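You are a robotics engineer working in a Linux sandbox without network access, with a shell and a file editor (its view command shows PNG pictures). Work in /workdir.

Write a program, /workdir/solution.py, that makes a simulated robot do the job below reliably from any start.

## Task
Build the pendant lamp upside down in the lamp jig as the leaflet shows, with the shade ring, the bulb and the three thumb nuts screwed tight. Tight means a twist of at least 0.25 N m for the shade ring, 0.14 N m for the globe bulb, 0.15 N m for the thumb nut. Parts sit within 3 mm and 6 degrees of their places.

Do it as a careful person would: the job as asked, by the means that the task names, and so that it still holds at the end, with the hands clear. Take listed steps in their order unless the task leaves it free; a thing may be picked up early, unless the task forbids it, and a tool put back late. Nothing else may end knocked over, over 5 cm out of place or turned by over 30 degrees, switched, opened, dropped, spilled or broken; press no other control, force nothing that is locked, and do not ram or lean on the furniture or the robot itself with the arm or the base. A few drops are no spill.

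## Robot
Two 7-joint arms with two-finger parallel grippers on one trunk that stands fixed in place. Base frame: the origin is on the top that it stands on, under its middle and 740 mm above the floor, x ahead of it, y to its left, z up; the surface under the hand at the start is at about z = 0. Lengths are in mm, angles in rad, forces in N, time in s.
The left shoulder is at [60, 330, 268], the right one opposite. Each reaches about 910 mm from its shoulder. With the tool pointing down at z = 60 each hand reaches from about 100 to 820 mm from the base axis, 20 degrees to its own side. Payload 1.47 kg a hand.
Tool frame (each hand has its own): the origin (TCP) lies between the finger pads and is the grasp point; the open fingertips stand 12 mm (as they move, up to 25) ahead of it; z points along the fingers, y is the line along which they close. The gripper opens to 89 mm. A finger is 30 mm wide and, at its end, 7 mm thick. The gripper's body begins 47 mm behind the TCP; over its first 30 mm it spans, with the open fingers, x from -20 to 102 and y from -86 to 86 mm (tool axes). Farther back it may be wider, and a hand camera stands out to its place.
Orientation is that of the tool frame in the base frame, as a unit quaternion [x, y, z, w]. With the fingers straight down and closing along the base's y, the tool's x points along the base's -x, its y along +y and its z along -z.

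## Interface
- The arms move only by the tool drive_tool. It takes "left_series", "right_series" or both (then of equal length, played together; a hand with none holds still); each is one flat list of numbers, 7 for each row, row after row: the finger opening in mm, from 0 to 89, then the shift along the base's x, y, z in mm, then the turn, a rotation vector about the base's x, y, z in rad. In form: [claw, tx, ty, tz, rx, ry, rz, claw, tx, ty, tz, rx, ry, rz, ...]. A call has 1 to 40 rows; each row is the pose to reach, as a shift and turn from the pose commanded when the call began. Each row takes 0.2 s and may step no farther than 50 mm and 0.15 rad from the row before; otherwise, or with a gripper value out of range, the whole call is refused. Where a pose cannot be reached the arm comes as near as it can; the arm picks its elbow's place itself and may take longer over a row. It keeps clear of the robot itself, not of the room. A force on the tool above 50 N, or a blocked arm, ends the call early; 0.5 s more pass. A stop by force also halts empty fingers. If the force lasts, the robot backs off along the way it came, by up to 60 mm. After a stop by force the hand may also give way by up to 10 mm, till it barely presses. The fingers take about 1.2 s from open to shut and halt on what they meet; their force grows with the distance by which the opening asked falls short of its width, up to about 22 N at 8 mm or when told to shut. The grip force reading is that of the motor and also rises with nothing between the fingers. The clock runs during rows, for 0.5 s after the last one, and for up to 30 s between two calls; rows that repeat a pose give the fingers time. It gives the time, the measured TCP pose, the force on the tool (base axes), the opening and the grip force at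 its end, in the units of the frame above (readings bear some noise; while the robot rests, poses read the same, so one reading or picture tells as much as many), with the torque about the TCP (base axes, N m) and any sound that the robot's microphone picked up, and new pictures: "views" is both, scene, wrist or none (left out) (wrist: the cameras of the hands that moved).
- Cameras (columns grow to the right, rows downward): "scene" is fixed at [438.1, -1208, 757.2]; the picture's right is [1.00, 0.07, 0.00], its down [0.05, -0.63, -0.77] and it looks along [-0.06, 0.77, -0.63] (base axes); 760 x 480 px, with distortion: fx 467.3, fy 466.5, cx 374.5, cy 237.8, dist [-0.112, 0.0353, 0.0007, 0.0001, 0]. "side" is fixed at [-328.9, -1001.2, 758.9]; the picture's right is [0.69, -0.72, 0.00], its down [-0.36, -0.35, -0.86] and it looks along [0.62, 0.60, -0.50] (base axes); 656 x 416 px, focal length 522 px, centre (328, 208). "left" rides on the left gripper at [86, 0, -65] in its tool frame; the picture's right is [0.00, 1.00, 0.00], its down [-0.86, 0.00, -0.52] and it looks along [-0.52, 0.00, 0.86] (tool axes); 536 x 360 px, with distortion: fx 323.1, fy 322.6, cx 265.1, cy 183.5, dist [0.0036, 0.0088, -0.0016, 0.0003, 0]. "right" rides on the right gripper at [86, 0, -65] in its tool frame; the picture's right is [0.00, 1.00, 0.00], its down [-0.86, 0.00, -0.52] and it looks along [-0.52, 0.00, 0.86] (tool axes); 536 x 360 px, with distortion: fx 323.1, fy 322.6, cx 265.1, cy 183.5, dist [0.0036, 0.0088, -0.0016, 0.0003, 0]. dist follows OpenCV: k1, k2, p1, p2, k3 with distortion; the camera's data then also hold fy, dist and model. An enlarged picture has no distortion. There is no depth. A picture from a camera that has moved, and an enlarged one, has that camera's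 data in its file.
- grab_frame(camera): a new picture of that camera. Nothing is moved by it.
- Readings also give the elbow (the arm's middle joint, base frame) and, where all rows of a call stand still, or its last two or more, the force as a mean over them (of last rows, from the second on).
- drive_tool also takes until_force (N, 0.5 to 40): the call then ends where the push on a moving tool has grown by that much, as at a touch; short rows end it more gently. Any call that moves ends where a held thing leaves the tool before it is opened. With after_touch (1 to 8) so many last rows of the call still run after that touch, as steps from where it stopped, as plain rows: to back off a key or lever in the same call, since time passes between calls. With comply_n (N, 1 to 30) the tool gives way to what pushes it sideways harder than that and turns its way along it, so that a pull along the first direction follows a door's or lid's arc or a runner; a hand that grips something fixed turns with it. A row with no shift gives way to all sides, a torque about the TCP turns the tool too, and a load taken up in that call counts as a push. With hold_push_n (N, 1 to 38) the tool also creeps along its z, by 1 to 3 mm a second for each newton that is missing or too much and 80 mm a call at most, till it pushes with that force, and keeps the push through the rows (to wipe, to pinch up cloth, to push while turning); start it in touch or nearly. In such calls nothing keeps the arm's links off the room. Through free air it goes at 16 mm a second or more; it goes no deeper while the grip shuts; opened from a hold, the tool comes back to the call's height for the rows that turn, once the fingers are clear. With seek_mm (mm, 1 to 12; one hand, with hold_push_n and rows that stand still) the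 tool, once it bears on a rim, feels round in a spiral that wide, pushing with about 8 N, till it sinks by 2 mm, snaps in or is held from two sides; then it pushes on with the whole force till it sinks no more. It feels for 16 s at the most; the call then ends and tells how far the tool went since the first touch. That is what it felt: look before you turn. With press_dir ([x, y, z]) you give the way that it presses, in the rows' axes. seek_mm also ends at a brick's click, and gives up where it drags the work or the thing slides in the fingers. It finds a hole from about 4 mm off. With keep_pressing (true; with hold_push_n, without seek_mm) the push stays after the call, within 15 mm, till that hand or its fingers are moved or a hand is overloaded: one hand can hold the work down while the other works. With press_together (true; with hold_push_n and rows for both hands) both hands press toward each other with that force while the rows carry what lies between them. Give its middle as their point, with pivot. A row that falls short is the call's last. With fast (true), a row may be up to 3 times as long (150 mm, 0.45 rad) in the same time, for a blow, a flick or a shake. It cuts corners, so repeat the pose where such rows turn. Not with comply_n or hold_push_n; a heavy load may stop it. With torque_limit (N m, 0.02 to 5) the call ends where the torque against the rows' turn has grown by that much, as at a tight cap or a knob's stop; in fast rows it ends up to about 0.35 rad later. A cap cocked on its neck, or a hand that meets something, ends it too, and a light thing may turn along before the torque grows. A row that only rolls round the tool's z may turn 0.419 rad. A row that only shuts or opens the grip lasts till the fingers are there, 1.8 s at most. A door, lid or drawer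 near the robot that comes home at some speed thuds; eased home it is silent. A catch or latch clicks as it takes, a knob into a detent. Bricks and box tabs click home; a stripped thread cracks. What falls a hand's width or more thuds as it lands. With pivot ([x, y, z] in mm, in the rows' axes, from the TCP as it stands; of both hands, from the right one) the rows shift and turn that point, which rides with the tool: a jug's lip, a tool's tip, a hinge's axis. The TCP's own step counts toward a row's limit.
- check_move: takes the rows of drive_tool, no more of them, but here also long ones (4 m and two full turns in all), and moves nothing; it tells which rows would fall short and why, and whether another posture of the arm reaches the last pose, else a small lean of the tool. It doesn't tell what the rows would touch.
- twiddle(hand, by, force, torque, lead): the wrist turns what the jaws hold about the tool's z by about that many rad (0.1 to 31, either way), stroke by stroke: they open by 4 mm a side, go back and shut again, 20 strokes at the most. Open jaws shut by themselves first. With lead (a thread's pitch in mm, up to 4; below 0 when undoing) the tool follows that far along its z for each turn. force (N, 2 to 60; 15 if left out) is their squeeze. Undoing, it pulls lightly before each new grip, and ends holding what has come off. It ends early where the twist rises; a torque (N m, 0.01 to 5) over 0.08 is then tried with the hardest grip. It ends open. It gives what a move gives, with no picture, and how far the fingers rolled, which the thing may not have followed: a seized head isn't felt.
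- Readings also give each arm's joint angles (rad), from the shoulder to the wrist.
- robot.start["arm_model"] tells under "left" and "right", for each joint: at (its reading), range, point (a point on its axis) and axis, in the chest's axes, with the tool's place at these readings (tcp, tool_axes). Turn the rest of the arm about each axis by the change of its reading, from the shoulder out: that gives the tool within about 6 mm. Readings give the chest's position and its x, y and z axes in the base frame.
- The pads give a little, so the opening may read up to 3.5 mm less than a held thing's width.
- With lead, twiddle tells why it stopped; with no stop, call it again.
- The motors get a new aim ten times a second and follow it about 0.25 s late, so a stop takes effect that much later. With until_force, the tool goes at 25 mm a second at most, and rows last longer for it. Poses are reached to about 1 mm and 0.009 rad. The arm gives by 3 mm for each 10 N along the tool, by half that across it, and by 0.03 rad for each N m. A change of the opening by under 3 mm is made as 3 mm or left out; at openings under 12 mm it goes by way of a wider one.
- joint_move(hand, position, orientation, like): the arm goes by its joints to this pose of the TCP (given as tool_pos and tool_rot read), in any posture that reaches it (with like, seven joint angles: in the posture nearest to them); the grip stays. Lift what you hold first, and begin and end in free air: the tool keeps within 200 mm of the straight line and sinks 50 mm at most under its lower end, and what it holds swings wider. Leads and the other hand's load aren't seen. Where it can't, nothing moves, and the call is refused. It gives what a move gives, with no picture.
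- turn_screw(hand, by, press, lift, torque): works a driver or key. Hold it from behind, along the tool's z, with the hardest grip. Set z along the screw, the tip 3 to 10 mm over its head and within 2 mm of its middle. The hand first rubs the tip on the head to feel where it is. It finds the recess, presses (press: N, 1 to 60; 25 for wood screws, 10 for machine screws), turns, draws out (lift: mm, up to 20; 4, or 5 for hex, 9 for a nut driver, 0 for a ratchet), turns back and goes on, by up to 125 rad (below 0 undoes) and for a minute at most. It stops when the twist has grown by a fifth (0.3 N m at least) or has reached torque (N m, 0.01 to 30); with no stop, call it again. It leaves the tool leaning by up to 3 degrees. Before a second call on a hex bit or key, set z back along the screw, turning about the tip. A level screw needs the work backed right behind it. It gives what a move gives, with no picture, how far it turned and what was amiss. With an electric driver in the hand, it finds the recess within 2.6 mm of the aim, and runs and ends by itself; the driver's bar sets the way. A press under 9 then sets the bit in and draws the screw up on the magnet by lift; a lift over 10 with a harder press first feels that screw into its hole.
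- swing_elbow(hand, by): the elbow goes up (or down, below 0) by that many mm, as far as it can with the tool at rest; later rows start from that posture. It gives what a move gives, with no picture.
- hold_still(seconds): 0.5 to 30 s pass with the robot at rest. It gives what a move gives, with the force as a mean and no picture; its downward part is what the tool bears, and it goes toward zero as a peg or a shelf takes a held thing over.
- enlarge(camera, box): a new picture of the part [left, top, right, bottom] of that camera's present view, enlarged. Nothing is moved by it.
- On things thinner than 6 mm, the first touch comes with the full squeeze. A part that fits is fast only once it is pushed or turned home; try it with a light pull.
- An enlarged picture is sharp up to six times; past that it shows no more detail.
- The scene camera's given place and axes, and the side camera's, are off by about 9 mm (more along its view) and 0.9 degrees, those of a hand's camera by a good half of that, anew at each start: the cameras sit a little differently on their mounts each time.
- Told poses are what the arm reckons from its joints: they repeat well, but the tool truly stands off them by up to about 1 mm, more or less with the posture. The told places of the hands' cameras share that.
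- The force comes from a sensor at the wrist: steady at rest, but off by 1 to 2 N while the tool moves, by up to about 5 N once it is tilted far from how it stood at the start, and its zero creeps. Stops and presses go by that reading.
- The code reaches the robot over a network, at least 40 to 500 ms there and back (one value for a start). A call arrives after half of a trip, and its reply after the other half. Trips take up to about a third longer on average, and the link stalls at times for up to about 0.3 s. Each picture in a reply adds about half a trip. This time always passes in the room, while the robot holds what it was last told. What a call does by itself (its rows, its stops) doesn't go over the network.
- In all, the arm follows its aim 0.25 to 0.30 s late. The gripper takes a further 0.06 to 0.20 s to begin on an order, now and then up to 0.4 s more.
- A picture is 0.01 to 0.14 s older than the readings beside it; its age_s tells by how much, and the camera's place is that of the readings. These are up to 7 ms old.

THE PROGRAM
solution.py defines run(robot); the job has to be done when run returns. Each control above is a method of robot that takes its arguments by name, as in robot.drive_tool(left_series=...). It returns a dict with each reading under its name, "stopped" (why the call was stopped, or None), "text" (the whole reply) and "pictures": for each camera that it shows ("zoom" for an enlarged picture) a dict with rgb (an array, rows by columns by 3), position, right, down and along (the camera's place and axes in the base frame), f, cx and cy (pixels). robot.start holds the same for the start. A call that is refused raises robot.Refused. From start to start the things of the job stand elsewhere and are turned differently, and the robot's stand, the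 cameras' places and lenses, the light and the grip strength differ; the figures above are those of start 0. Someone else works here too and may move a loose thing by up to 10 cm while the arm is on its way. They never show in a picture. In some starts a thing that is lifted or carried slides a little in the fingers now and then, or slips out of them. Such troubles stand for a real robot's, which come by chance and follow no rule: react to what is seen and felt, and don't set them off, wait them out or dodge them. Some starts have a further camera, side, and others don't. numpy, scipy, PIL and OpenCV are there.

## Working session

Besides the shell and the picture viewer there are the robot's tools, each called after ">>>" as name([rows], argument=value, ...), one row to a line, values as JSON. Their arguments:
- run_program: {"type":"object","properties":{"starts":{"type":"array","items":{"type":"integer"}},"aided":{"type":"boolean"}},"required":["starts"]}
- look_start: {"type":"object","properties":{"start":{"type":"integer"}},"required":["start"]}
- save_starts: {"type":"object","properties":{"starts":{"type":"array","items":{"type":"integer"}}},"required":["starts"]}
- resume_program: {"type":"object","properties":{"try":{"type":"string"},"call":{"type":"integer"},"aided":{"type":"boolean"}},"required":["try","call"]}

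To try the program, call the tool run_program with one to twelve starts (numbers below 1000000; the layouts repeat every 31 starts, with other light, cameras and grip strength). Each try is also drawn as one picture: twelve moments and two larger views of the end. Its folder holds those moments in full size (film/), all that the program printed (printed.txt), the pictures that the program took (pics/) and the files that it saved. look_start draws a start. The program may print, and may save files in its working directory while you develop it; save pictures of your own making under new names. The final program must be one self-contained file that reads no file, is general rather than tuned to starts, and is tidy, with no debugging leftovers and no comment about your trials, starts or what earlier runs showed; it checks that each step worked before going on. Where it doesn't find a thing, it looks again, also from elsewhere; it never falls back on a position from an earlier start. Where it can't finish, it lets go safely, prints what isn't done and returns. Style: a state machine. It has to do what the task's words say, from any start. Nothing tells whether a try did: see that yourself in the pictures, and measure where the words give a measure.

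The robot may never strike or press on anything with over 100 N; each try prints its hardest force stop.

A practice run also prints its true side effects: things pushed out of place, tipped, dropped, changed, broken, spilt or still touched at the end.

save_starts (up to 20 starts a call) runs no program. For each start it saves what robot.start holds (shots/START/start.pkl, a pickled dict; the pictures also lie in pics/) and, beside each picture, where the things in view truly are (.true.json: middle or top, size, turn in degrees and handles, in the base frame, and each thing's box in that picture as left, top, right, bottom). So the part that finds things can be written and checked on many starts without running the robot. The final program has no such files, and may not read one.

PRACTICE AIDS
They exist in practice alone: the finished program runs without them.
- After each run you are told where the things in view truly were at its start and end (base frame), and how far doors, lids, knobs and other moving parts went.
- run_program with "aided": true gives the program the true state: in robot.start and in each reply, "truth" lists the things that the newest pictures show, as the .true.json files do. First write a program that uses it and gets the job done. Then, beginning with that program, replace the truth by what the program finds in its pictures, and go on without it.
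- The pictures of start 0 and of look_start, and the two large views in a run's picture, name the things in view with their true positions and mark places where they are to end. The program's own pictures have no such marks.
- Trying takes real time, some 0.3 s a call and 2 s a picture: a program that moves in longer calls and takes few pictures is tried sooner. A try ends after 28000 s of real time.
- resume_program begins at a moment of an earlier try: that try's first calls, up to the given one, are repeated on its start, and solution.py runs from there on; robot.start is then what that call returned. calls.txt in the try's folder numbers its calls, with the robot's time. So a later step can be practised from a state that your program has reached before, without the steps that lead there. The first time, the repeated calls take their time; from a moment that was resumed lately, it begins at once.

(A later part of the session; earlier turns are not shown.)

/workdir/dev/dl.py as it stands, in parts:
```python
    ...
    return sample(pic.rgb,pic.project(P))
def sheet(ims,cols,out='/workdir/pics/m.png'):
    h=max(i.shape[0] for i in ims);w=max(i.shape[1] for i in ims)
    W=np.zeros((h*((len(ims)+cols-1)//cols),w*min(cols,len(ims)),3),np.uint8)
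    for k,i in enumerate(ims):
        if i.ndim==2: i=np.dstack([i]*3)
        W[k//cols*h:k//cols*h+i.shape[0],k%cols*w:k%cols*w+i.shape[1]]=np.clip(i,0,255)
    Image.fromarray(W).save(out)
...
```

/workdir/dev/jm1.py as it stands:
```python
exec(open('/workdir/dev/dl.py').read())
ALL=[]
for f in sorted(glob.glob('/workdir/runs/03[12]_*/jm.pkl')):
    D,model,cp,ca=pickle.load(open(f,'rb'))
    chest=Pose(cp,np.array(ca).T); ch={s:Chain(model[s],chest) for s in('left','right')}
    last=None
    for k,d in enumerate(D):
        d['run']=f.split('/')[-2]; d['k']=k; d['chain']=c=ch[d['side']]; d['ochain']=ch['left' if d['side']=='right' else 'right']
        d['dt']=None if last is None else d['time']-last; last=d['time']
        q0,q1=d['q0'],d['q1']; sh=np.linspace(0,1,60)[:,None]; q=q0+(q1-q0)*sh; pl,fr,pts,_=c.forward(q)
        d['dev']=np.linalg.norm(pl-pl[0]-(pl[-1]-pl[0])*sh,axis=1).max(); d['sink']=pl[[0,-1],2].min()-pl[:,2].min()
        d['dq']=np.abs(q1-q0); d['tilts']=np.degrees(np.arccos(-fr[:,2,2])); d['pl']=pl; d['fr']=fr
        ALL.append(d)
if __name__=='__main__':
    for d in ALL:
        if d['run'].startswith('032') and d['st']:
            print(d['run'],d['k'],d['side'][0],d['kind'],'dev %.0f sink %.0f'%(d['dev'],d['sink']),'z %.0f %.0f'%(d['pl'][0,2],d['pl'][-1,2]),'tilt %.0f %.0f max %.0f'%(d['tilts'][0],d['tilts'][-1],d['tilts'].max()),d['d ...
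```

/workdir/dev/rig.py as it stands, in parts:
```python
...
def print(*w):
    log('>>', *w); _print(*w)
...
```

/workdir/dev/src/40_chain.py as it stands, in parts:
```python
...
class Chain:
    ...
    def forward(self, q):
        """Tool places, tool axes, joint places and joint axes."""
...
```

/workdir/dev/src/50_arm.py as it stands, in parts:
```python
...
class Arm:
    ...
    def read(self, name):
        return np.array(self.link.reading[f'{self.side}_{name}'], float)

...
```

```bash
cd /workdir/dev; cat > jm2.py <<'EOF'
__name__='x'
exec(open('/workdir/dev/jm1.py').read())
L=[d for d in ALL if d['run'].startswith('032') and d['holds']]
for d in L:
    g=d['fr'][:,2,:]  # up in the tool frame
    a0=np.degrees(np.arccos(np.clip(g@g[0],-1,1))); a1=np.degrees(np.arccos(np.clip(g@g[-1],-1,1)))
    d['a0']=a0.max(); d['a1']=a1.max(); d['a01']=a0[-1]; d['amin']=np.minimum(a0,a1).max(); d['exc']=a0.max()-a0[-1]; d['sum']=(a0+a1).max()-a0[-1]
    d['err']=np.abs(d['q']-d['q1']).max()
for d in sorted(L,key=lambda d:d['exc'])[-150:]:
    print(d['run'][4:],d['k'],d['kind'],'exc %.0f a0 %.0f a01 %.0f amin %.0f sum %.0f'%(d['exc'],d['a0'],d['a01'],d['amin'],d['sum']),'dq %.1f dt %s err %.2f'%(d['dq'].max(),d['dt'] and round(d['dt'],1),d['err']),(d['st'] or '')[9:40])
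print('low exc refusals')
for d in sorted(L,key=lambda d:d['exc'])[:-150]:
  if d['st']:  print(d['run'][4:],d['k'],d['kind'],'exc %.0f a0 %.0f a01 %.0f amin %.0f sum %.0f'%(d['exc'],d['a0'],d['a01'],d['amin'],d['sum']),'dq %.1f dt %s err %.2f'%(d['dq'].max(),d['dt'] and round(d['dt'],1),d['err']),(d['st'] or '')[9:40])
EOF
python3 jm2.py 2>/dev/null| cut -c1-200
```

```text
start10 36 ring exc 2 a0 23 a01 21 amin 15 sum 10 dq 2.6 dt 4.0 err 0.03 
start7 0 bulb exc 2 a0 3 a01 0 amin 3 sum 6 dq 4.3 dt None err 0.03 
start1 37 bulb exc 3 a0 3 a01 0 amin 3 sum 6 dq 1.2 dt 2.2 err 0.03 
start10 20 ring exc 3 a0 3 a01 0 amin 3 sum 6 dq 0.6 dt 1.9 err 0.01 
start1 26 bulb exc 3 a0 3 a01 0 amin 3 sum 6 dq 0.8 dt 1.8 err 0.01 
start0 17 ring exc 3 a0 14 a01 11 amin 9 sum 9 dq 3.5 dt 4.8 err 0.02 
start12 15 bulb exc 3 a0 24 a01 21 amin 13 sum 8 dq 3.9 dt 5.3 err 0.01 
start2 22 socket exc 3 a0 30 a01 27 amin 19 sum 14 dq 3.2 dt 4.7 err 0.15 
start3 5 bulb exc 3 a0 25 a01 21 amin 25 sum 48 dq 3.8 dt 5.3 err 0.04 
start7 3 bulb exc 3 a0 10 a01 7 amin 5 sum 9 dq 1.1 dt 2.2 err 0.04 
start15 0 bulb exc 3 a0 14 a01 11 amin 14 sum 26 dq 2.6 dt None err 0.01 
start10 19 ring exc 3 a0 4 a01 0 amin 3 sum 7 dq 1.3 dt 2.6 err 0.04 
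start10 18 ring exc 4 a0 4 a01 0 amin 4 sum 7 dq 0.9 dt 2.2 err 0.00 
start7 27 bulb exc 4 a0 6 a01 2 amin 5 sum 9 dq 1.0 dt 2.2 err 0.02 
start2 21 socket exc 4 a0 35 a01 31 amin 35 sum 68 dq 3.5 dt 0.0 err 3.53 it found no way there; nothing 
start13 8 ring exc 4 a0 62 a01 58 amin 39 sum 23 dq 2.1 dt 0.0 err 2.10 it found no way there; nothing 
start13 12 ring exc 4 a0 4 a01 0 amin 4 sum 8 dq 2.2 dt 3.8 err 0.05 
start7 14 bulb exc 4 a0 4 a01 0 amin 4 sum 8 dq 3.6 dt 5.0 err 0.00 
start13 38 ring exc 4 a0 34 a01 30 amin 24 sum 22 dq 2.0 dt 3.3 err 0.04 
start10 8 ring exc 4 a0 22 a01 17 amin 9 sum 9 dq 1.5 dt 4.3 err 0.01 
start13 37 ring exc 5 a0 81 a01 76 amin 62 sum 49 dq 4.0 dt 5.6 err 0.07 
start1 2 bulb exc 5 a0 5 a01 0 amin 5 sum 10 dq 2.5 dt 3.7 err 0.05 
start15 4 bulb exc 5 a0 67 a01 62 amin 41 sum 27 dq 2.4 dt 5.0 err 0.04 
start10 45 ring exc 6 a0 33 a01 27 amin 19 sum 17 dq 1.8 dt 3.4 err 0.03 
start10 23 ring exc 6 a0 27 a01 21 amin 18 sum 19 dq 1.2 dt 3.0 err 0.03 
start13 28 ring exc 6 a0 22 a01 16 amin 9 sum 13 dq 1.2 dt 2.7 err 0.04 
start15 8 bulb exc 6 a0 64 a01 58 amin 41 sum 30 dq 2.6 dt 4.4 err 0.00 
start1 6 bulb exc 6 a0 20 a01 14 amin 11 sum 14 dq 4.4 dt 5.7 err 0.10 
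start2 15 socket exc 7 a0 22 a01 16 amin 22 sum 28 dq 1.7 dt 3.1 err 0.03 
start7 7 bulb exc 7 a0 54 a01 47 amin 37 sum 33 dq 2.4 dt 0.0 err 2.39 it found no way there; nothing 
start1 13 bulb exc 7 a0 28 a01 21 amin 16 sum 17 dq 4.2 dt 5.5 err 0.09 
start13 7 ring exc 7 a0 65 a01 58 amin 40 sum 29 dq 2.4 dt 5.1 err 0.13 
start3 0 bulb exc 7 a0 39 a01 31 amin 37 sum 44 dq 4.0 dt None err 0.04 
start0 19 ring exc 8 a0 8 a01 0 amin 8 sum 15 dq 1.5 dt 2.4 err 0.03 
start2 38 socket exc 8 a0 80 a01 72 amin 65 sum 59 dq 3.1 dt 4.8 err 0.09 
start5 23 socket exc 8 a0 8 a01 0 amin 8 sum 16 dq 2.3 dt 3.9 err 0.01 
start12 30 bulb exc 8 a0 32 a01 24 amin 32 sum 49 dq 4.2 dt 5.8 err 0.04 
start10 9 ring exc 8 a0 24 a01 16 amin 9 sum 17 dq 1.8 dt 3.2 err 0.02 
start15 10 bulb exc 8 a0 88 a01 80 amin 71 sum 63 dq 3.0 dt 5.8 err 0.05 
start2 3 socket exc 8 a0 35 a01 27 amin 20 sum 20 dq 3.0 dt 4.6 err 0.09 
start10 11 ring exc 8 a0 14 a01 6 amin 14 sum 26 dq 2.0 dt 0.0 err 1.95 it found no way there; nothing 
start2 20 socket exc 9 a0 9 a01 0 amin 9 sum 17 dq 1.5 dt 2.6 err 0.02 
start1 32 bulb exc 9 a0 10 a01 1 amin 10 sum 19 dq 2.4 dt 3.6 err 0.01 
start15 11 bulb exc 9 a0 65 a01 56 amin 51 sum 47 dq 2.8 dt 0.0 err 2.84 it found no way there; nothing 
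start7 28 bulb exc 9 a0 30 a01 21 amin 15 sum 19 dq 2.2 dt 3.5 err 0.03 
start12 28 bulb exc 9 a0 9 a01 0 amin 9 sum 18 dq 3.8 dt 5.2 err 0.08 
start7 5 bulb exc 9 a0 67 a01 57 amin 64 sum 78 dq 3.6 dt 5.2 err 0.02 
start1 23 bulb exc 9 a0 38 a01 28 amin 20 sum 29 dq 1.7 dt 3.1 err 0.05 
start10 27 ring exc 9 a0 37 a01 28 amin 21 sum 22 dq 4.5 dt 6.1 err 0.06 
start7 21 bulb exc 10 a0 10 a01 0 amin 10 sum 20 dq 1.7 dt 2.9 err 0.40 
start1 31 bulb exc 10 a0 39 a01 29 amin 23 sum 26 dq 1.9 dt 3.9 err 0.02 
start10 32 ring exc 11 a0 31 a01 21 amin 19 sum 24 dq 3.2 dt 4.6 err 0.01 
start0 4 ring exc 11 a0 39 a01 28 amin 18 sum 25 dq 2.3 dt 3.8 err 0.01 
start10 15 ring exc 11 a0 38 a01 27 amin 22 sum 25 dq 4.3 dt 6.0 err 0.02 
start13 29 ring exc 11 a0 20 a01 9 amin 12 sum 23 dq 2.5 dt 3.7 err 0.08 
start15 16 bulb exc 11 a0 43 a01 32 amin 43 sum 87 dq 4.0 dt 5.6 err 0.02 
start7 20 bulb exc 12 a0 12 a01 0 amin 12 sum 24 dq 2.1 dt 3.3 err 0.02 
start13 33 ring exc 12 a0 70 a01 58 amin 41 sum 35 dq 1.5 dt 3.9 err 0.00 
start7 23 bulb exc 12 a0 81 a01 69 amin 58 sum 51 dq 2.9 dt 0.0 err 2.93 it found no way there; nothing 
start15 15 bulb exc 12 a0 19 a01 7 amin 19 sum 34 dq 2.1 dt 3.6 err 0.01 
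start13 30 ring exc 12 a0 45 a01 33 amin 26 sum 29 dq 4.5 dt 6.1 err 0.13 
start12 35 bulb exc 13 a0 71 a01 58 amin 43 sum 37 dq 3.4 dt 4.8 err 0.01 
start13 1 ring exc 13 a0 58 a01 45 amin 45 sum 48 dq 3.1 dt 5.0 err 0.15 
start5 21 socket exc 13 a0 46 a01 33 amin 33 sum 41 dq 1.9 dt 0.0 err 1.89 it found no way there; nothing 
start1 19 bulb exc 13 a0 13 a01 0 amin 13 sum 26 dq 1.5 dt 2.8 err 0.04 
start12 42 bulb exc 13 a0 27 a01 14 amin 27 sum 54 dq 3.1 dt 4.4 err 0.14 
start13 27 ring exc 14 a0 56 a01 41 amin 56 sum 94 dq 4.6 dt 6.8 err 0.00 
start7 32 bulb exc 15 a0 15 a01 0 amin 15 sum 30 dq 4.6 dt 6.1 err 0.03 
start2 16 socket exc 16 a0 51 a01 35 amin 51 sum 99 dq 4.8 dt 0.0 err 4.77 it found no way there; nothing 
start2 44 socket exc 16 a0 21 a01 5 amin 16 sum 33 dq 2.1 dt 3.4 err 0.28 
start10 43 ring exc 16 a0 37 a01 21 amin 21 sum 34 dq 5.6 dt 7.5 err 0.00 
start1 22 bulb exc 16 a0 71 a01 55 amin 56 sum 63 dq 2.2 dt 0.0 err 2.25 it found no way there; nothing 
start3 1 bulb exc 16 a0 44 a01 28 amin 44 sum 87 dq 4.2 dt 0.0 err 4.17 it found no way there; nothing 
start2 41 socket exc 17 a0 38 a01 21 amin 31 sum 46 dq 1.4 dt 3.4 err 0.02 
start10 10 ring exc 17 a0 18 a01 0 amin 18 sum 35 dq 1.6 dt 4.0 err 0.05 
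start15 14 bulb exc 17 a0 56 a01 38 amin 38 sum 48 dq 1.9 dt 4.5 err 0.08 
start7 34 bulb exc 18 a0 60 a01 42 amin 35 sum 41 dq 4.6 dt 0.0 err 4.64 it found no way there; nothing 
start12 44 bulb exc 19 a0 35 a01 16 amin 35 sum 70 dq 3.2 dt 0.0 err 3.18 it found no way there; nothing 
start3 14 bulb exc 19 a0 78 a01 58 amin 45 sum 47 dq 4.0 dt 5.5 err 0.08 
start3 17 bulb exc 19 a0 61 a01 42 amin 34 sum 42 dq 5.4 dt 4.8 err 4.31 left hand): the arm was blocked
start12 4 bulb exc 20 a0 84 a01 64 amin 60 sum 64 dq 3.4 dt 5.2 err 0.15 
start3 3 bulb exc 20 a0 26 a01 6 amin 20 sum 41 dq 3.3 dt 4.6 err 0.06 
start2 26 socket exc 21 a0 79 a01 58 amin 45 sum 49 dq 4.3 dt 0.0 err 4.26 it found no way there; nothing 
start12 27 bulb exc 22 a0 22 a01 0 amin 22 sum 44 dq 4.7 dt 6.2 err 0.05 
start7 17 bulb exc 22 a0 53 a01 31 amin 53 sum 105 dq 5.2 dt 0.0 err 5.20 it found no way there; nothing 
start0 1 ring exc 22 a0 65 a01 42 amin 38 sum 50 dq 5.5 dt 7.1 err 0.01 
start7 8 bulb exc 23 a0 93 a01 70 amin 78 sum 86 dq 3.3 dt 0.0 err 3.29 it found no way there; nothing 
start10 22 ring exc 24 a0 30 a01 6 amin 28 sum 52 dq 2.5 dt 4.1 err 0.04 
start10 41 ring exc 24 a0 56 a01 31 amin 56 sum 110 dq 4.3 dt 0.0 err 4.31 it found no way there; nothing 
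start10 3 ring exc 25 a0 25 a01 0 amin 25 sum 50 dq 2.5 dt 3.9 err 0.03 
start10 2 ring exc 25 a0 31 a01 6 amin 31 sum 61 dq 5.1 dt 6.8 err 0.04 
start2 37 socket exc 25 a0 55 a01 30 amin 53 sum 76 dq 3.4 dt 5.3 err 0.03 
start13 35 ring exc 26 a0 47 a01 21 amin 47 sum 94 dq 5.1 dt 6.8 err 0.02 
start2 35 socket exc 26 a0 84 a01 58 amin 47 sum 58 dq 5.0 dt 6.7 err 0.01 
start10 39 ring exc 27 a0 85 a01 58 amin 49 sum 61 dq 3.8 dt 0.0 err 3.79 it found no way there; nothing 
start10 1 ring exc 28 a0 46 a01 18 amin 29 sum 57 dq 4.4 dt 6.2 err 0.08 
start0 20 ring exc 29 a0 59 a01 30 amin 59 sum 113 dq 4.7 dt 6.8 err 0.03 
start13 18 ring exc 30 a0 56 a01 27 amin 56 sum 93 dq 4.5 dt 6.3 err 0.06 
start1 30 bulb exc 30 a0 56 a01 26 amin 50 sum 77 dq 3.5 dt 0.0 err 3.49 it found no way there; nothing 
start5 22 socket exc 31 a0 89 a01 58 amin 48 sum 66 dq 5.7 dt 8.2 err 0.22 
start3 2 bulb exc 32 a0 32 a01 0 amin 32 sum 64 dq 3.7 dt 5.5 err 0.08 
start12 43 bulb exc 33 a0 82 a01 49 amin 81 sum 117 dq 3.7 dt 0.0 err 3.74 it found no way there; nothing 
start2 43 socket exc 33 a0 55 a01 21 amin 34 sum 67 dq 4.1 dt 5.7 err 0.01 
start7 9 bulb exc 34 a0 66 a01 31 amin 35 sum 69 dq 3.9 dt 0.0 err 3.90 it found no way there; nothing 
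start5 1 socket exc 34 a0 57 a01 23 amin 39 sum 73 dq 4.0 dt 5.8 err 0.01 
start0 7 ring exc 35 a0 72 a01 37 amin 37 sum 71 dq 3.5 dt 5.1 err 0.02 
start13 14 ring exc 37 a0 67 a01 31 amin 38 sum 74 dq 5.3 dt 0.0 err 5.35 it found no way there; nothing 
start2 17 socket exc 37 a0 38 a01 0 amin 38 sum 75 dq 4.7 dt 6.5 err 0.02 
start7 11 bulb exc 38 a0 116 a01 78 amin 101 sum 126 dq 4.3 dt 0.0 err 4.25 it found no way there; nothing 
start7 38 bulb exc 40 a0 92 a01 52 amin 69 sum 99 dq 4.1 dt 4.6 err 2.16 left hand): the arm was blocked
start5 18 socket exc 40 a0 40 a01 0 amin 40 sum 80 dq 5.4 dt 7.3 err 0.01 
start7 6 bulb exc 40 a0 71 a01 31 amin 41 sum 81 dq 4.0 dt 0.0 err 4.02 it found no way there; nothing 
start13 4 ring exc 41 a0 88 a01 47 amin 45 sum 83 dq 4.9 dt 0.0 err 4.91 it found no way there; nothing 
start7 24 bulb exc 41 a0 57 a01 16 amin 41 sum 83 dq 3.3 dt 0.0 err 3.30 it found no way there; nothing 
start12 41 bulb exc 42 a0 43 a01 1 amin 43 sum 86 dq 4.5 dt 6.0 err 0.03 
start13 43 ring exc 43 a0 49 a01 6 amin 43 sum 85 dq 5.3 dt 7.0 err 0.07 
start13 17 ring exc 44 a0 77 a01 32 amin 65 sum 105 dq 4.1 dt 6.0 err 0.03 
start12 37 bulb exc 45 a0 64 a01 19 amin 45 sum 90 dq 3.8 dt 0.0 err 3.80 it found no way there; nothing 
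start2 42 socket exc 45 a0 61 a01 16 amin 61 sum 122 dq 3.5 dt 0.0 err 3.54 it found no way there; nothing 
start1 39 bulb exc 46 a0 52 a01 6 amin 52 sum 103 dq 5.3 dt 8.0 err 0.00 
start3 9 bulb exc 46 a0 62 a01 16 amin 62 sum 121 dq 4.6 dt 0.0 err 4.59 it found no way there; nothing 
start12 32 bulb exc 49 a0 80 a01 31 amin 50 sum 99 dq 4.1 dt 6.1 err 0.06 
start10 31 ring exc 51 a0 51 a01 1 amin 51 sum 102 dq 4.9 dt 7.0 err 0.05 
start12 38 bulb exc 52 a0 77 a01 25 amin 66 sum 116 dq 4.4 dt 7.1 err 0.02 
start3 10 bulb exc 54 a0 78 a01 24 amin 78 sum 154 dq 4.9 dt 0.0 err 4.91 it found no way there; nothing 
start15 17 bulb exc 55 a0 75 a01 20 amin 60 sum 114 dq 4.0 dt 4.1 err 2.50 left hand): the arm was blocked
start12 24 bulb exc 55 a0 92 a01 37 amin 56 sum 111 dq 5.1 dt 6.8 err 0.03 
start0 11 ring exc 57 a0 73 a01 16 amin 73 sum 147 dq 4.5 dt 0.0 err 4.50 it found no way there; nothing 
start0 3 ring exc 57 a0 86 a01 29 amin 60 sum 117 dq 4.9 dt 0.0 err 4.93 it found no way there; nothing 
start1 34 bulb exc 59 a0 70 a01 11 amin 70 sum 134 dq 4.5 dt 6.6 err 0.02 
start2 31 socket exc 59 a0 62 a01 3 amin 59 sum 118 dq 4.1 dt 0.0 err 4.14 it found no way there; nothing 
start5 16 socket exc 60 a0 76 a01 16 amin 76 sum 151 dq 4.6 dt 0.0 err 4.60 it found no way there; nothing 
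start0 12 ring exc 62 a0 74 a01 12 amin 74 sum 147 dq 4.6 dt 0.0 err 4.64 it found no way there; nothing 
start12 8 bulb exc 63 a0 63 a01 0 amin 63 sum 127 dq 3.6 dt 5.6 err 0.05 
start7 35 bulb exc 64 a0 83 a01 19 amin 83 sum 166 dq 4.9 dt 0.0 err 4.91 it found no way there; nothing 
start13 11 ring exc 65 a0 65 a01 0 amin 65 sum 130 dq 4.6 dt 0.0 err 4.62 it found no way there; nothing 
start13 13 ring exc 68 a0 68 a01 0 amin 68 sum 135 dq 4.7 dt 0.0 err 4.74 it found no way there; nothing 
start10 6 ring exc 68 a0 84 a01 16 amin 68 sum 136 dq 4.5 dt 0.0 err 4.52 it found no way there; nothing 
start13 6 ring exc 71 a0 102 a01 31 amin 72 sum 143 dq 5.1 dt 0.0 err 5.12 it found no way there; nothing 
start13 23 ring exc 72 a0 88 a01 16 amin 88 sum 177 dq 5.2 dt 0.0 err 5.19 it found no way there; nothing 
start12 18 bulb exc 73 a0 94 a01 21 amin 73 sum 146 dq 4.6 dt 0.0 err 4.59 it found no way there; nothing 
start10 5 ring exc 75 a0 75 a01 0 amin 75 sum 150 dq 4.4 dt 0.0 err 4.37 it found no way there; nothing 
start13 25 ring exc 88 a0 90 a01 2 amin 90 sum 180 dq 4.6 dt 0.0 err 4.63 it found no way there; nothing 
start12 47 bulb exc 88 a0 104 a01 16 amin 88 sum 175 dq 5.4 dt 0.0 err 5.44 it found no way there; nothing 
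start7 10 bulb exc 91 a0 107 a01 16 amin 91 sum 181 dq 4.6 dt 0.0 err 4.63 it found no way there; nothing 
start0 15 ring exc 91 a0 107 a01 16 amin 91 sum 183 dq 5.5 dt 0.0 err 5.53 it found no way there; nothing 
start10 7 ring exc 102 a0 109 a01 6 amin 109 sum 218 dq 5.2 dt 0.0 err 5.18 it found no way there; nothing 
start12 19 bulb exc 108 a0 108 a01 0 amin 108 sum 216 dq 5.3 dt 0.0 err 5.30 it found no way there; nothing 
start13 5 ring exc 111 a0 111 a01 0 amin 111 sum 223 dq 5.1 dt 0.0 err 5.11 it found no way there; nothing 
start12 20 bulb exc 112 a0 112 a01 0 amin 112 sum 224 dq 5.2 dt 0.0 err 5.22 it found no way there; nothing 
low exc refusals
start10 38 ring exc 0 a0 20 a01 20 amin 17 sum 35 dq 1.7 dt 0.0 err 1.74 it found no way there; nothing 
start12 11 bulb exc 0 a0 58 a01 58 amin 46 sum 51 dq 4.8 dt 0.0 err 4.78 it found no way there; nothing 
start13 45 ring exc 0 a0 38 a01 38 amin 24 sum 14 dq 3.4 dt 0.0 err 3.38 it found no way there; nothing 
start2 23 socket exc 0 a0 58 a01 58 amin 46 sum 52 dq 4.8 dt 0.0 err 4.76 it found no way there; nothing 
start12 25 bulb exc 1 a0 38 a01 37 amin 29 sum 22 dq 1.3 dt 0.0 err 1.27 it found no way there; nothing 
```

```bash
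cd /workdir/dev; cat > jm3.py <<'EOF'
__name__='x'
exec(open('/workdir/dev/jm1.py').read())
for d in ALL:
    if d['st'] and 'blocked' in d['st']:
        print(d['run'],d['k'],d['dt']); print(' q0',d['q0']); print(' q1',d['q1']); print(' q ',d['q']); print(' frac',(d['q']-d['q0'])/(d['q1']-d['q0']))
        pl,fr,pts,_=d['chain'].forward(np.array([d['q0'],d['q1'],d['q']])); print(pl, pts[:,3])
print()
for d in ALL:
    if not d['st']:
        e=np.abs(d['q']-d['q1']).max()
        if e>0.25: print(d['run'],d['k'],round(e,2),d['dt'] and round(d['dt'],1),'\n q0',d['q0'],'\n q1',d['q1'],'\n q ',d['q'])
EOF
python3 jm3.py 2>/dev/null| cut -c1-200
```

```text
031_start8 11 4.700000000000003
 q0 [-0.95 -1.    0.23  2.63  1.16  1.6   2.33]
 q1 [ 0.36 -1.52  0.25  2.89  0.51  0.91 -0.33]
 q  [ 0.55 -1.46  0.12  2.9   0.19  0.86  0.05]
 frac [ 1.14  0.88 -5.24  1.02  1.5   1.07  0.86]
[[375.98 299.63 373.89]
 [268.25 139.63 371.45]
 [276.15 150.33 365.39]] [[ -57.32  144.29  468.96]
 [-215.95  419.87  334.44]
 [-186.93  472.73  353.4 ]]
032_start15 17 4.099999999999994
 q0 [ 0.06 -0.94 -0.23  2.96 -1.41  0.43  1.43]
 q1 [ 1.26 -0.25 -0.5   2.3   0.12  1.76 -2.55]
 q  [ 0.43 -1.06 -0.99  3.02 -0.85  0.22 -0.04]
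 frac [ 0.32 -0.17  2.85 -0.1   0.37 -0.16  0.37]
[[421.24 397.09 279.27]
 [197.17 147.96 234.89]
 [420.82 351.72 238.47]] [[-145.87  353.74  481.66]
 [  75.18  365.15  563.25]
 [-140.2   471.56  436.75]]
032_start3 17 4.799999999999997
 q0 [ 0.93  0.38 -0.99  1.5  -0.09  2.04  2.51]
 q1 [ 2.13 -0.25 -1.25  2.26 -0.29  0.98 -2.94]
 q  [ 1.29 -0.69 -0.72  2.39 -0.95  1.22  1.37]
 frac [ 0.3   1.7  -1.01  1.16  4.39  0.78  0.21]
[[443.79 341.45 329.46]
 [349.86  13.37 179.44]
 [464.68 249.85 296.16]] [[176.42 246.3  528.93]
 [132.09 351.35 556.13]
 [ 50.08 490.43 518.71]]
032_start7 38 4.599999999999994
 q0 [ 0.01 -0.    0.12  2.06 -0.33  2.04  1.62]
 q1 [ 1.51 -0.06 -0.5   2.13  0.29  1.43 -2.48]
 q  [ 0.63 -1.23  0.1   3.12 -0.16  0.65 -0.32]
 frac [ 0.41 20.26  0.03 16.81  0.26  2.27  0.47]
[[305.47 378.55 276.7 ]
 [195.9  -13.09 219.68]
 [303.68 163.6  225.49]] [[ 110.85  322.84  561.18]
 [  86.62  304.23  563.35]
 [-152.4   477.32  415.89]]

031_start0 9 0.44 2.6 
 q0 [ 0.45 -0.89  0.98  2.92  1.02  0.26 -0.2 ] 
 q1 [ 0.09 -1.47  0.25  2.64 -0.37  1.58  0.98] 
 q  [ 0.53 -1.38  0.16  2.61 -0.58  1.77  1.3 ]
031_start1 23 0.33 1.3 
 q0 [ 0.47 -0.12  0.02  2.1  -0.24  1.57  2.44] 
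 q1 [ 0.82 -0.03 -0.25  1.86 -0.01  1.31  2.9 ] 
 q  [ 0.49 -0.02  0.07  1.84  0.    1.32  2.9 ]
031_start1 28 0.79 4.8 
 q0 [ 0.84  0.06 -0.52  1.54  0.38  1.88 -1.01] 
 q1 [-0.03  0.    0.25  1.55 -0.22  1.88  2.49] 
 q  [ 0.76  0.01 -0.54  1.55 -0.21  1.89  2.49]
031_start10 29 0.33 4.2 
 q0 [ 1.1  -0.23 -0.42  2.48 -0.12  0.87  0.14] 
 q1 [ 1.75 -0.02 -0.5   2.4  -0.38  1.71  2.85] 
 q  [ 1.42 -0.02 -0.17  2.41 -0.38  1.71  2.85]
031_start10 36 2.57 4.6 
 q0 [ 0.33 -0.31 -0.03  2.73 -0.75  0.64  1.69] 
 q1 [ 0.35 -1.68 -0.    2.85 -0.12  1.19  0.88] 
 q  [ 1.43 -1.09 -0.1   2.55  2.32 -1.38 -1.2 ]
031_start17 10 0.36 6.0 
 q0 [ 0.91  0.15 -0.19  2.26  1.57  0.83 -2.24] 
 q1 [ 0.74 -0.01  0.25  2.15 -0.35  1.2   2.2 ] 
 q  [ 1.1  -0.01 -0.11  2.15 -0.35  1.2   2.2 ]
031_start17 31 0.27 3.0 
 q0 [-0.82  0.34  0.74  2.22  0.65  1.3  -2.44] 
 q1 [ 1.06 -0.02 -0.5   1.75 -0.01  1.41 -1.03] 
 q  [ 0.79 -0.02 -0.24  1.75 -0.    1.41 -1.03]
031_start17 40 1.73 3.2 
 q0 [-0.12  0.64  0.51  1.34 -0.08  1.94 -2.81] 
 q1 [ 1.16 -1.93 -0.25  2.52 -0.41  1.79 -0.  ] 
 q  [-0.58 -1.26 -0.3   2.51  0.47  1.85 -1.44]
031_start3 28 0.32 4.9 
 q0 [-0.48 -0.31  0.51  1.83 -0.19  1.91  2.29] 
 q1 [ 2.53 -0.05 -1.    2.28 -1.07  1.36 -1.25] 
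 q  [ 2.21 -0.03 -0.69  2.28 -1.06  1.35 -1.26]
031_start5 3 0.57 8.1 
 q0 [-0.   -0.13  0.01  2.08 -0.17  1.73  2.84] 
 q1 [ 1.57  0.01 -0.5   1.71  0.01  1.42 -2.62] 
 q  [ 1.    0.01  0.07  1.71 -0.    1.42 -2.62]
031_start7 10 0.32 6.2 
 q0 [ 1.94  0.23 -0.94  1.64  0.03  1.71  2.68] 
 q1 [ 0.49 -0.01  0.25  2.27  1.13  1.22 -2.02] 
 q  [ 0.81 -0.01 -0.07  2.27  1.13  1.22 -2.01]
031_start7 14 2.52 3.9 
 q0 [ 0.04 -0.09  0.42  2.34  0.48  1.   -2.03] 
 q1 [-0.51 -1.59  0.    2.78  0.18  1.24 -0.25] 
 q  [ 0.31 -1.03 -0.1   2.4   2.7  -1.13 -2.6 ]
032_start10 12 0.3 4.2 
 q0 [ 1.49  0.86 -1.2   1.13  0.6   2.04  2.74] 
 q1 [ 0.12  0.01 -0.25  2.11  0.18  1.43  1.58] 
 q  [ 0.42  0.01 -0.55  2.12  0.19  1.43  1.58]
032_start13 2 0.45 2.5 
 q0 [ 1.08  0.03  0.15  1.87 -0.27  1.48  0.81] 
 q1 [ 0.18 -0.    0.25  2.58 -1.37  1.02  0.58] 
 q  [ 0.63 -0.01 -0.2   2.59 -1.37  1.02  0.58]
032_start13 10 0.6 2.1 
 q0 [ 1.52 -0.12 -0.41  2.23 -0.06  1.03 -2.98] 
 q1 [ 0.65  0.   -0.    2.26  0.52  1.45 -2.53] 
 q  [ 1.25  0.01 -0.6   2.25  0.52  1.45 -2.53]
032_start13 31 0.27 2.3 
 q0 [ 0.25 -0.01  0.38  1.78  0.    1.36  1.93] 
 q1 [ 1.24  0.07 -0.25  1.54  0.02  1.54  0.84] 
 q  [0.99 0.06 0.02 1.54 0.   1.54 0.86]
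032_start2 5 0.26 2.2 
 q0 [ 0.67 -0.36 -0.5   1.94 -0.17  1.52 -2.85] 
 q1 [ 0.04  0.04  0.5   2.13  0.28  1.22 -2.96] 
 q  [ 0.3   0.04  0.24  2.13  0.29  1.23 -2.97]
032_start2 30 0.32 2.4 
 q0 [ 0.09  0.07  0.56  1.58 -0.3   1.89  2.52] 
 q1 [ 1.38 -0.05 -0.    2.36 -1.12  0.77  1.93] 
 q  [ 1.07 -0.05  0.31  2.36 -1.1   0.77  1.91]
032_start2 44 0.28 3.4 
 q0 [-0.26 -0.51  0.51  2.83  0.16  1.13  2.8 ] 
 q1 [ 1.37  0.06 -0.5   1.66 -0.15  1.2   0.67] 
 q  [ 1.11  0.06 -0.22  1.66 -0.17  1.21  0.69]
032_start7 21 0.4 2.9 
 q0 [ 1.7   0.37 -1.23  2.    0.4   1.05  2.49] 
 q1 [ 0.39 -0.01  0.5   1.88  0.01  1.28  2.47] 
 q  [ 0.78 -0.01  0.11  1.88  0.    1.28  2.48]
```

```bash
cd /workdir/dev; cat > jm4.py <<'EOF'
__name__='x'
exec(open('/workdir/dev/jm1.py').read())
import matplotlib; matplotlib.use('Agg'); import matplotlib.pyplot as plt
fig,ax=plt.subplots(2,2,figsize=(14,10))
for j,r in enumerate(('031','032')):
    L=[d for d in ALL if d['run'].startswith(r) and not d['st'] and d['dt']]
    dq=np.array([np.abs(d['q']-d['q0']) for d in L]); dt=np.array([d['dt'] for d in L]); runs=np.array([d['run'] for d in L])
    pl=[]
    for d in L:
        p=d['chain'].forward(d['q0']+(d['q']-d['q0'])*np.linspace(0,1,60)[:,None])[0]; pl.append(np.linalg.norm(np.diff(p,axis=0),axis=1).max()*59)
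    res=dt-1.2*dq.max(1)
    for u in set(runs): res[runs==u]-=np.percentile(res[runs==u],25)
    ax[j,0].scatter(dq.max(1),res,c=pl,s=12); ax[j,1].scatter(np.array(pl)/dq.max(1),res/dq.max(1),c=dq.max(1),s=12)
plt.savefig('/workdir/pics/m.png',dpi=80)
EOF
python3 jm4.py 2>&1| tail -3
```

```text
    import matplotlib; matplotlib.use('Agg'); import matplotlib.pyplot as plt
    ^^^^^^^^^^^^^^^^^
ModuleNotFoundError: No module named 'matplotlib'
```

View /workdir/pics/m.png

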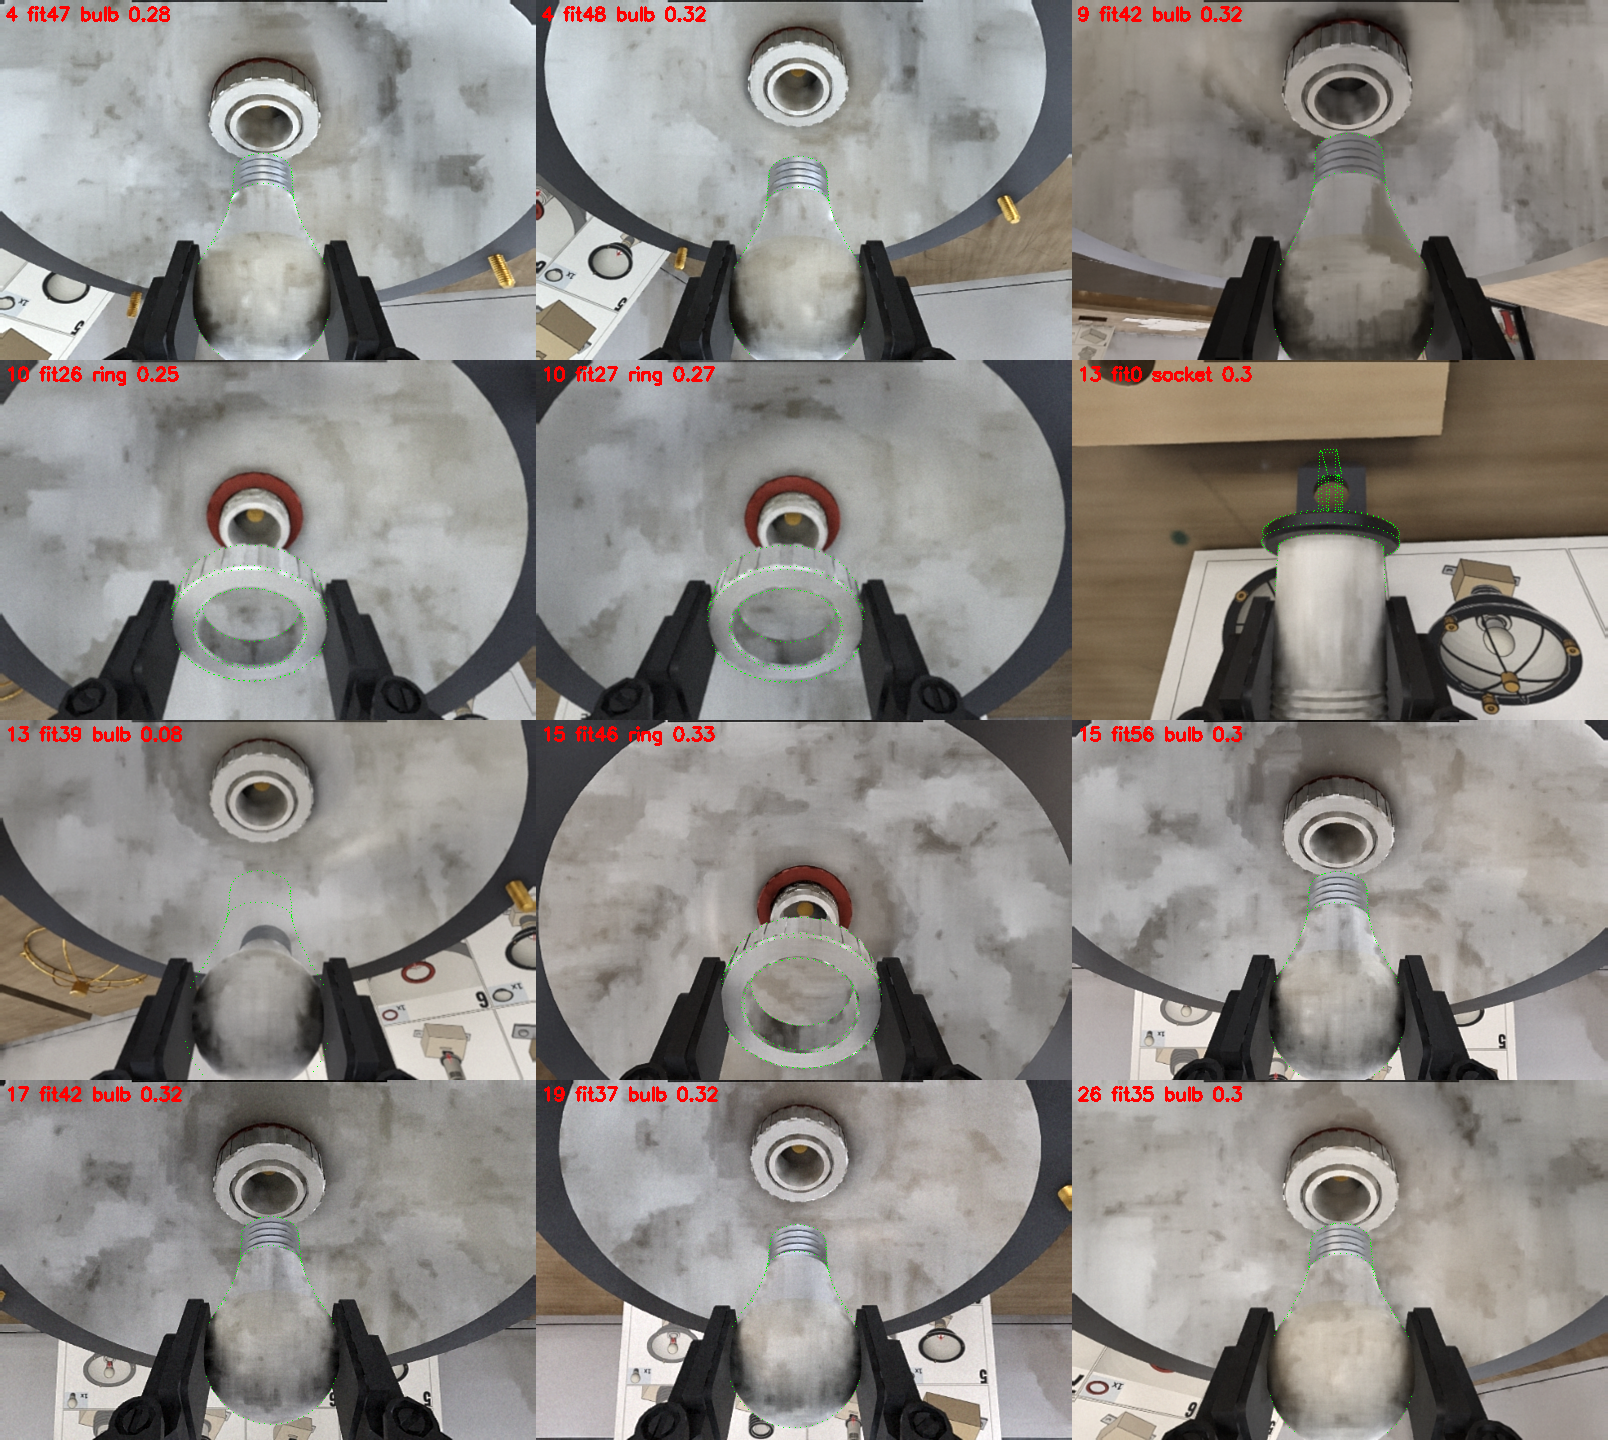

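```bash
cd /workdir/dev; cat > jm4.py <<'EOF'
__name__='x'
exec(open('/workdir/dev/jm1.py').read())
for j,r in enumerate(('031','032')):
    L=[d for d in ALL if d['run'].startswith(r) and not d['st'] and d['dt']]
    dq=np.array([np.abs(d['q']-d['q0']) for d in L]); dt=np.array([d['dt'] for d in L]); runs=np.array([d['run'] for d in L])
    pl=[]
    for d in L:
        p=d['chain'].forward(d['q0']+(d['q']-d['q0'])*np.linspace(0,1,60)[:,None])[0]; pl.append(np.linalg.norm(np.diff(p,axis=0),axis=1).sum())
    pl=np.array(pl)
    best=min(((np.median(np.abs((lambda r:r-np.median(r))(dt-np.maximum(a*dq.max(1),pl/v)))),a,v) for a in np.arange(1,1.5,0.02) for v in range(100,900,20))); print(best)
    _,a,v=best; res=dt-np.maximum(a*dq.max(1),pl/v)
    for u in set(runs): res[runs==u]-=np.percentile(res[runs==u],35)
    print(np.histogram(res,[-9,-.3,-.1,.1,.3,.5,.8,1.2,2,9])[0])
    for d,e,p in zip(L,res,pl):
        if e>0.5: print(d['run'],d['k'],'res %.1f len %.0f dev %.0f sink %.0f'%(e,p,d['dev'],d['sink']),d['dq'].round(1),'tilt %.0f %.0f'%(d['tilts'][0],d['tilts'][-1]))
EOF
python3 jm4.py 2>/dev/null
```

```text
(np.float64(0.10436000000000278), np.float64(1.1400000000000001), 300)
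[ 11  20 349  81   8  11  14   0   0]
031_start0 14 res 0.6 len 343 dev 25 sink 2 [0.1 0.3 0.2 0.3 0.7 0.2 0.7] tilt 43 0
031_start0 22 res 0.9 len 325 dev 114 sink 26 [0.1 0.  0.7 0.3 2.1 0.4 3.8] tilt 42 58
031_start1 13 res 0.8 len 419 dev 82 sink 0 [0.9 1.2 0.5 0.6 0.3 0.6 0.4] tilt 0 0
031_start1 14 res 0.8 len 196 dev 51 sink 14 [0.3 0.1 0.5 0.3 1.2 0.4 2.1] tilt 0 58
031_start1 17 res 0.8 len 643 dev 155 sink 0 [1.9 1.4 0.3 0.3 0.  0.6 2.9] tilt 47 0
031_start1 33 res 0.8 len 287 dev 56 sink 43 [0.2 0.7 0.4 1.  1.6 0.7 4.1] tilt 42 58
031_start10 17 res 0.8 len 227 dev 55 sink 38 [0.5 0.4 1.  0.3 0.2 0.6 0.6] tilt 27 58
031_start15 17 res 0.8 len 332 dev 24 sink 8 [1.2 0.2 0.8 0.1 0.9 0.3 4.4] tilt 58 27
031_start15 24 res 0.9 len 285 dev 49 sink 0 [1.  0.9 0.5 1.3 0.7 1.  0.7] tilt 58 0
031_start15 26 res 0.8 len 268 dev 21 sink 0 [0.  0.7 0.5 0.6 0.4 0.4 5.1] tilt 37 0
031_start15 39 res 0.9 len 387 dev 66 sink 0 [0.4 1.1 1.7 1.2 0.9 0.1 0.1] tilt 21 0
031_start17 8 res 0.9 len 305 dev 84 sink 0 [0.8 0.3 0.5 1.1 0.9 1.  2.6] tilt 42 27
031_start19 25 res 0.9 len 431 dev 44 sink 0 [0.8 0.8 0.7 1.3 1.  1.  0. ] tilt 27 10
031_start19 26 res 0.7 len 433 dev 66 sink 0 [1.1 0.7 0.5 1.2 0.2 0.6 0.4] tilt 10 21
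031_start19 32 res 0.5 len 465 dev 94 sink 0 [0.6 0.5 0.1 0.3 0.6 1.1 0. ] tilt 58 0
031_start19 33 res 0.8 len 290 dev 21 sink 0 [0.7 0.3 0.3 0.4 0.3 0.2 1.4] tilt 0 21
031_start5 2 res 0.6 len 301 dev 37 sink 0 [0.2 0.3 0.5 0.3 0.3 0.3 0.7] tilt 27 32
031_start5 3 res 0.7 len 515 dev 84 sink 0 [1.6 0.1 0.5 0.4 0.2 0.3 5.5] tilt 32 0
031_start5 24 res 0.8 len 394 dev 43 sink 0 [0.8 0.2 0.3 0.7 0.5 0.4 1.1] tilt 0 27
031_start5 26 res 0.8 len 318 dev 39 sink 0 [1.  0.6 0.5 0.  0.5 0.1 3.1] tilt 29 27
031_start5 34 res 0.8 len 95 dev 4 sink 0 [0.3 0.5 0.  0.4 0.2 0.4 2.5] tilt 0 27
031_start7 6 res 0.8 len 215 dev 22 sink 0 [0.3 0.6 0.3 0.6 0.1 0.3 0.9] tilt 18 0
031_start7 7 res 0.9 len 171 dev 34 sink 0 [0.5 0.3 0.7 0.3 1.  0.1 0.7] tilt 0 58
031_start7 32 res 0.9 len 416 dev 82 sink 0 [1.5 0.7 0.5 0.6 1.5 0.2 0.4] tilt 0 58
031_start7 33 res 0.8 len 197 dev 29 sink 7 [0.5 0.2 0.6 0.1 0.2 0.8 2. ] tilt 58 65
(np.float64(0.16888000000000286), np.float64(1.12), 680)
[  0  18 144  55  24  21  13   9   0]
032_start0 10 res 0.7 len 680 dev 118 sink 0 [1.8 0.9 0.3 1.4 1.2 0.8 0.3] tilt 21 42
032_start0 13 res 1.0 len 632 dev 108 sink 0 [2.1 0.6 0.7 1.2 0.6 0.4 0.3] tilt 42 21
032_start0 20 res 0.6 len 421 dev 165 sink 0 [0.9 0.6 0.5 1.4 2.4 1.2 4.7] tilt 27 57
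032_start1 31 res 0.9 len 345 dev 142 sink 0 [1.4 0.2 1.  0.7 1.6 1.3 1.9] tilt 42 20
032_start1 34 res 0.7 len 171 dev 40 sink 19 [1.8 0.6 1.5 0.3 0.8 0.1 4.5] tilt 36 42
032_start1 39 res 1.1 len 405 dev 106 sink 0 [0.3 1.3 0.  1.6 0.6 0.7 5.3] tilt 27 33
032_start10 8 res 1.5 len 201 dev 18 sink 0 [1.  0.7 0.5 0.3 0.9 0.6 1.5] tilt 58 42
032_start10 10 res 1.0 len 510 dev 105 sink 7 [1.6 1.2 1.3 1.1 0.9 0.4 0. ] tilt 27 27
032_start10 12 res 1.7 len 427 dev 90 sink 0 [1.4 0.8 1.  1.  0.4 0.6 1.2] tilt 27 26
032_start10 23 res 0.5 len 230 dev 40 sink 0 [1.  1.  1.  1.2 0.3 0.7 1.1] tilt 21 0
032_start10 37 res 1.3 len 403 dev 91 sink 18 [0.  1.1 1.3 0.3 0.4 0.8 3.9] tilt 0 58
032_start10 40 res 1.3 len 203 dev 77 sink 49 [0.5 0.7 1.2 0.3 0.7 0.8 1.2] tilt 58 27
032_start12 8 res 0.6 len 395 dev 167 sink 0 [1.1 0.8 1.  1.4 1.6 2.  3.6] tilt 42 42
032_start12 17 res 0.5 len 514 dev 97 sink 0 [1.4 1.4 0.2 1.2 0.1 0.8 4.8] tilt 0 58
032_start12 21 res 0.7 len 292 dev 49 sink 6 [0.5 0.  0.8 0.1 0.3 1.  0.4] tilt 58 11
032_start12 26 res 0.6 len 608 dev 108 sink 0 [1.4 1.4 1.  1.1 0.8 0.4 0.1] tilt 21 0
032_start12 32 res 0.6 len 560 dev 64 sink 7 [1.3 0.4 0.7 0.1 1.2 1.2 4.1] tilt 58 27
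032_start12 38 res 1.2 len 248 dev 34 sink 0 [0.4 0.9 0.8 0.2 0.1 0.1 4.4] tilt 40 27
032_start13 7 res 1.3 len 367 dev 62 sink 27 [0.6 0.2 1.2 0.1 0.3 0.7 2.4] tilt 58 0
032_start13 15 res 0.7 len 618 dev 162 sink 0 [1.3 0.2 0.8 0.2 1.8 0.5 0.2] tilt 42 58
032_start13 32 res 0.8 len 171 dev 67 sink 31 [0.8 0.8 1.  0.5 0.1 0.8 3.1] tilt 0 58
032_start13 33 res 1.1 len 405 dev 85 sink 34 [0.4 1.1 1.5 1.  0.2 1.  1.5] tilt 58 0
032_start13 42 res 0.6 len 453 dev 195 sink 0 [1.  0.8 0.8 0.9 2.  1.2 1. ] tilt 42 27
032_start15 2 res 0.7 len 194 dev 11 sink 0 [0.1 0.5 0.  0.  0.2 0.  0.4] tilt 27 58
032_start15 4 res 1.2 len 244 dev 35 sink 2 [0.3 0.5 0.4 0.7 0.5 1.3 2.4] tilt 62 0
032_start15 10 res 1.3 len 429 dev 132 sink 0 [1.3 0.4 0.5 1.5 2.3 1.2 3. ] tilt 58 40
032_start15 12 res 0.6 len 272 dev 31 sink 0 [0.9 0.5 0.2 1.  0.4 1.  1.2] tilt 40 nan
032_start15 13 res 0.8 len 243 dev 80 sink 0 [0.8 1.  0.8 1.5 0.2 1.5 1.4] tilt 0 58
032_start15 14 res 1.2 len 349 dev 100 sink 32 [1.3 0.7 1.  1.2 0.3 1.9 1.8] tilt 58 27
032_start2 12 res 0.8 len 345 dev 75 sink 8 [1.6 0.5 0.2 0.1 0.9 0.6 1.1] tilt 54 21
032_start2 13 res 0.6 len 485 dev 74 sink 0 [0.9 0.3 0.3 0.3 0.  0.5 1.5] tilt 21 25
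032_start2 37 res 0.6 len 159 dev 47 sink 12 [0.1 0.4 0.8 0.5 1.2 0.7 3.4] tilt 42 42
032_start2 40 res 0.7 len 218 dev 34 sink 0 [1.3 1.1 1.  0.4 0.5 0.7 5. ] tilt 0 58
032_start2 41 res 0.9 len 361 dev 78 sink 0 [0.7 1.2 0.7 0.4 1.4 0.8 1.4] tilt 58 42
032_start3 11 res 0.5 len 298 dev 40 sink 0 [0.6 0.9 0.2 0.7 0.4 0.  0.2] tilt 42 27
032_start5 17 res 1.0 len 481 dev 70 sink 0 [1.1 0.7 0.2 0.2 0.9 1.1 1. ] tilt 42 21
032_start5 22 res 0.6 len 232 dev 21 sink 0 [0.6 0.7 0.5 0.3 0.2 0.6 5.7] tilt 58 0
032_start7 1 res 0.8 len 383 dev 82 sink 0 [0.9 1.  0.2 0.7 0.7 0.2 0.5] tilt 0 27
032_start7 2 res 0.8 len 467 dev 105 sink 2 [0.7 0.7 0.8 0.6 0.7 0.3 0. ] tilt 27 27
032_start7 4 res 0.9 len 304 dev 31 sink 0 [0.6 0.2 1.  0.4 0.5 0.9 0.5] tilt 21 21
032_start7 12 res 1.2 len 146 dev 33 sink 7 [0.1 0.5 0.3 0.6 1.3 0.  0.2] tilt 58 0
032_start7 15 res 0.8 len 523 dev 83 sink 4 [0.1 1.5 1.  1.2 0.7 0.6 0.2] tilt 0 63
032_start7 26 res 0.7 len 268 dev 25 sink 0 [1.2 0.1 0.5 0.3 0.1 0.5 0. ] tilt 21 21
```

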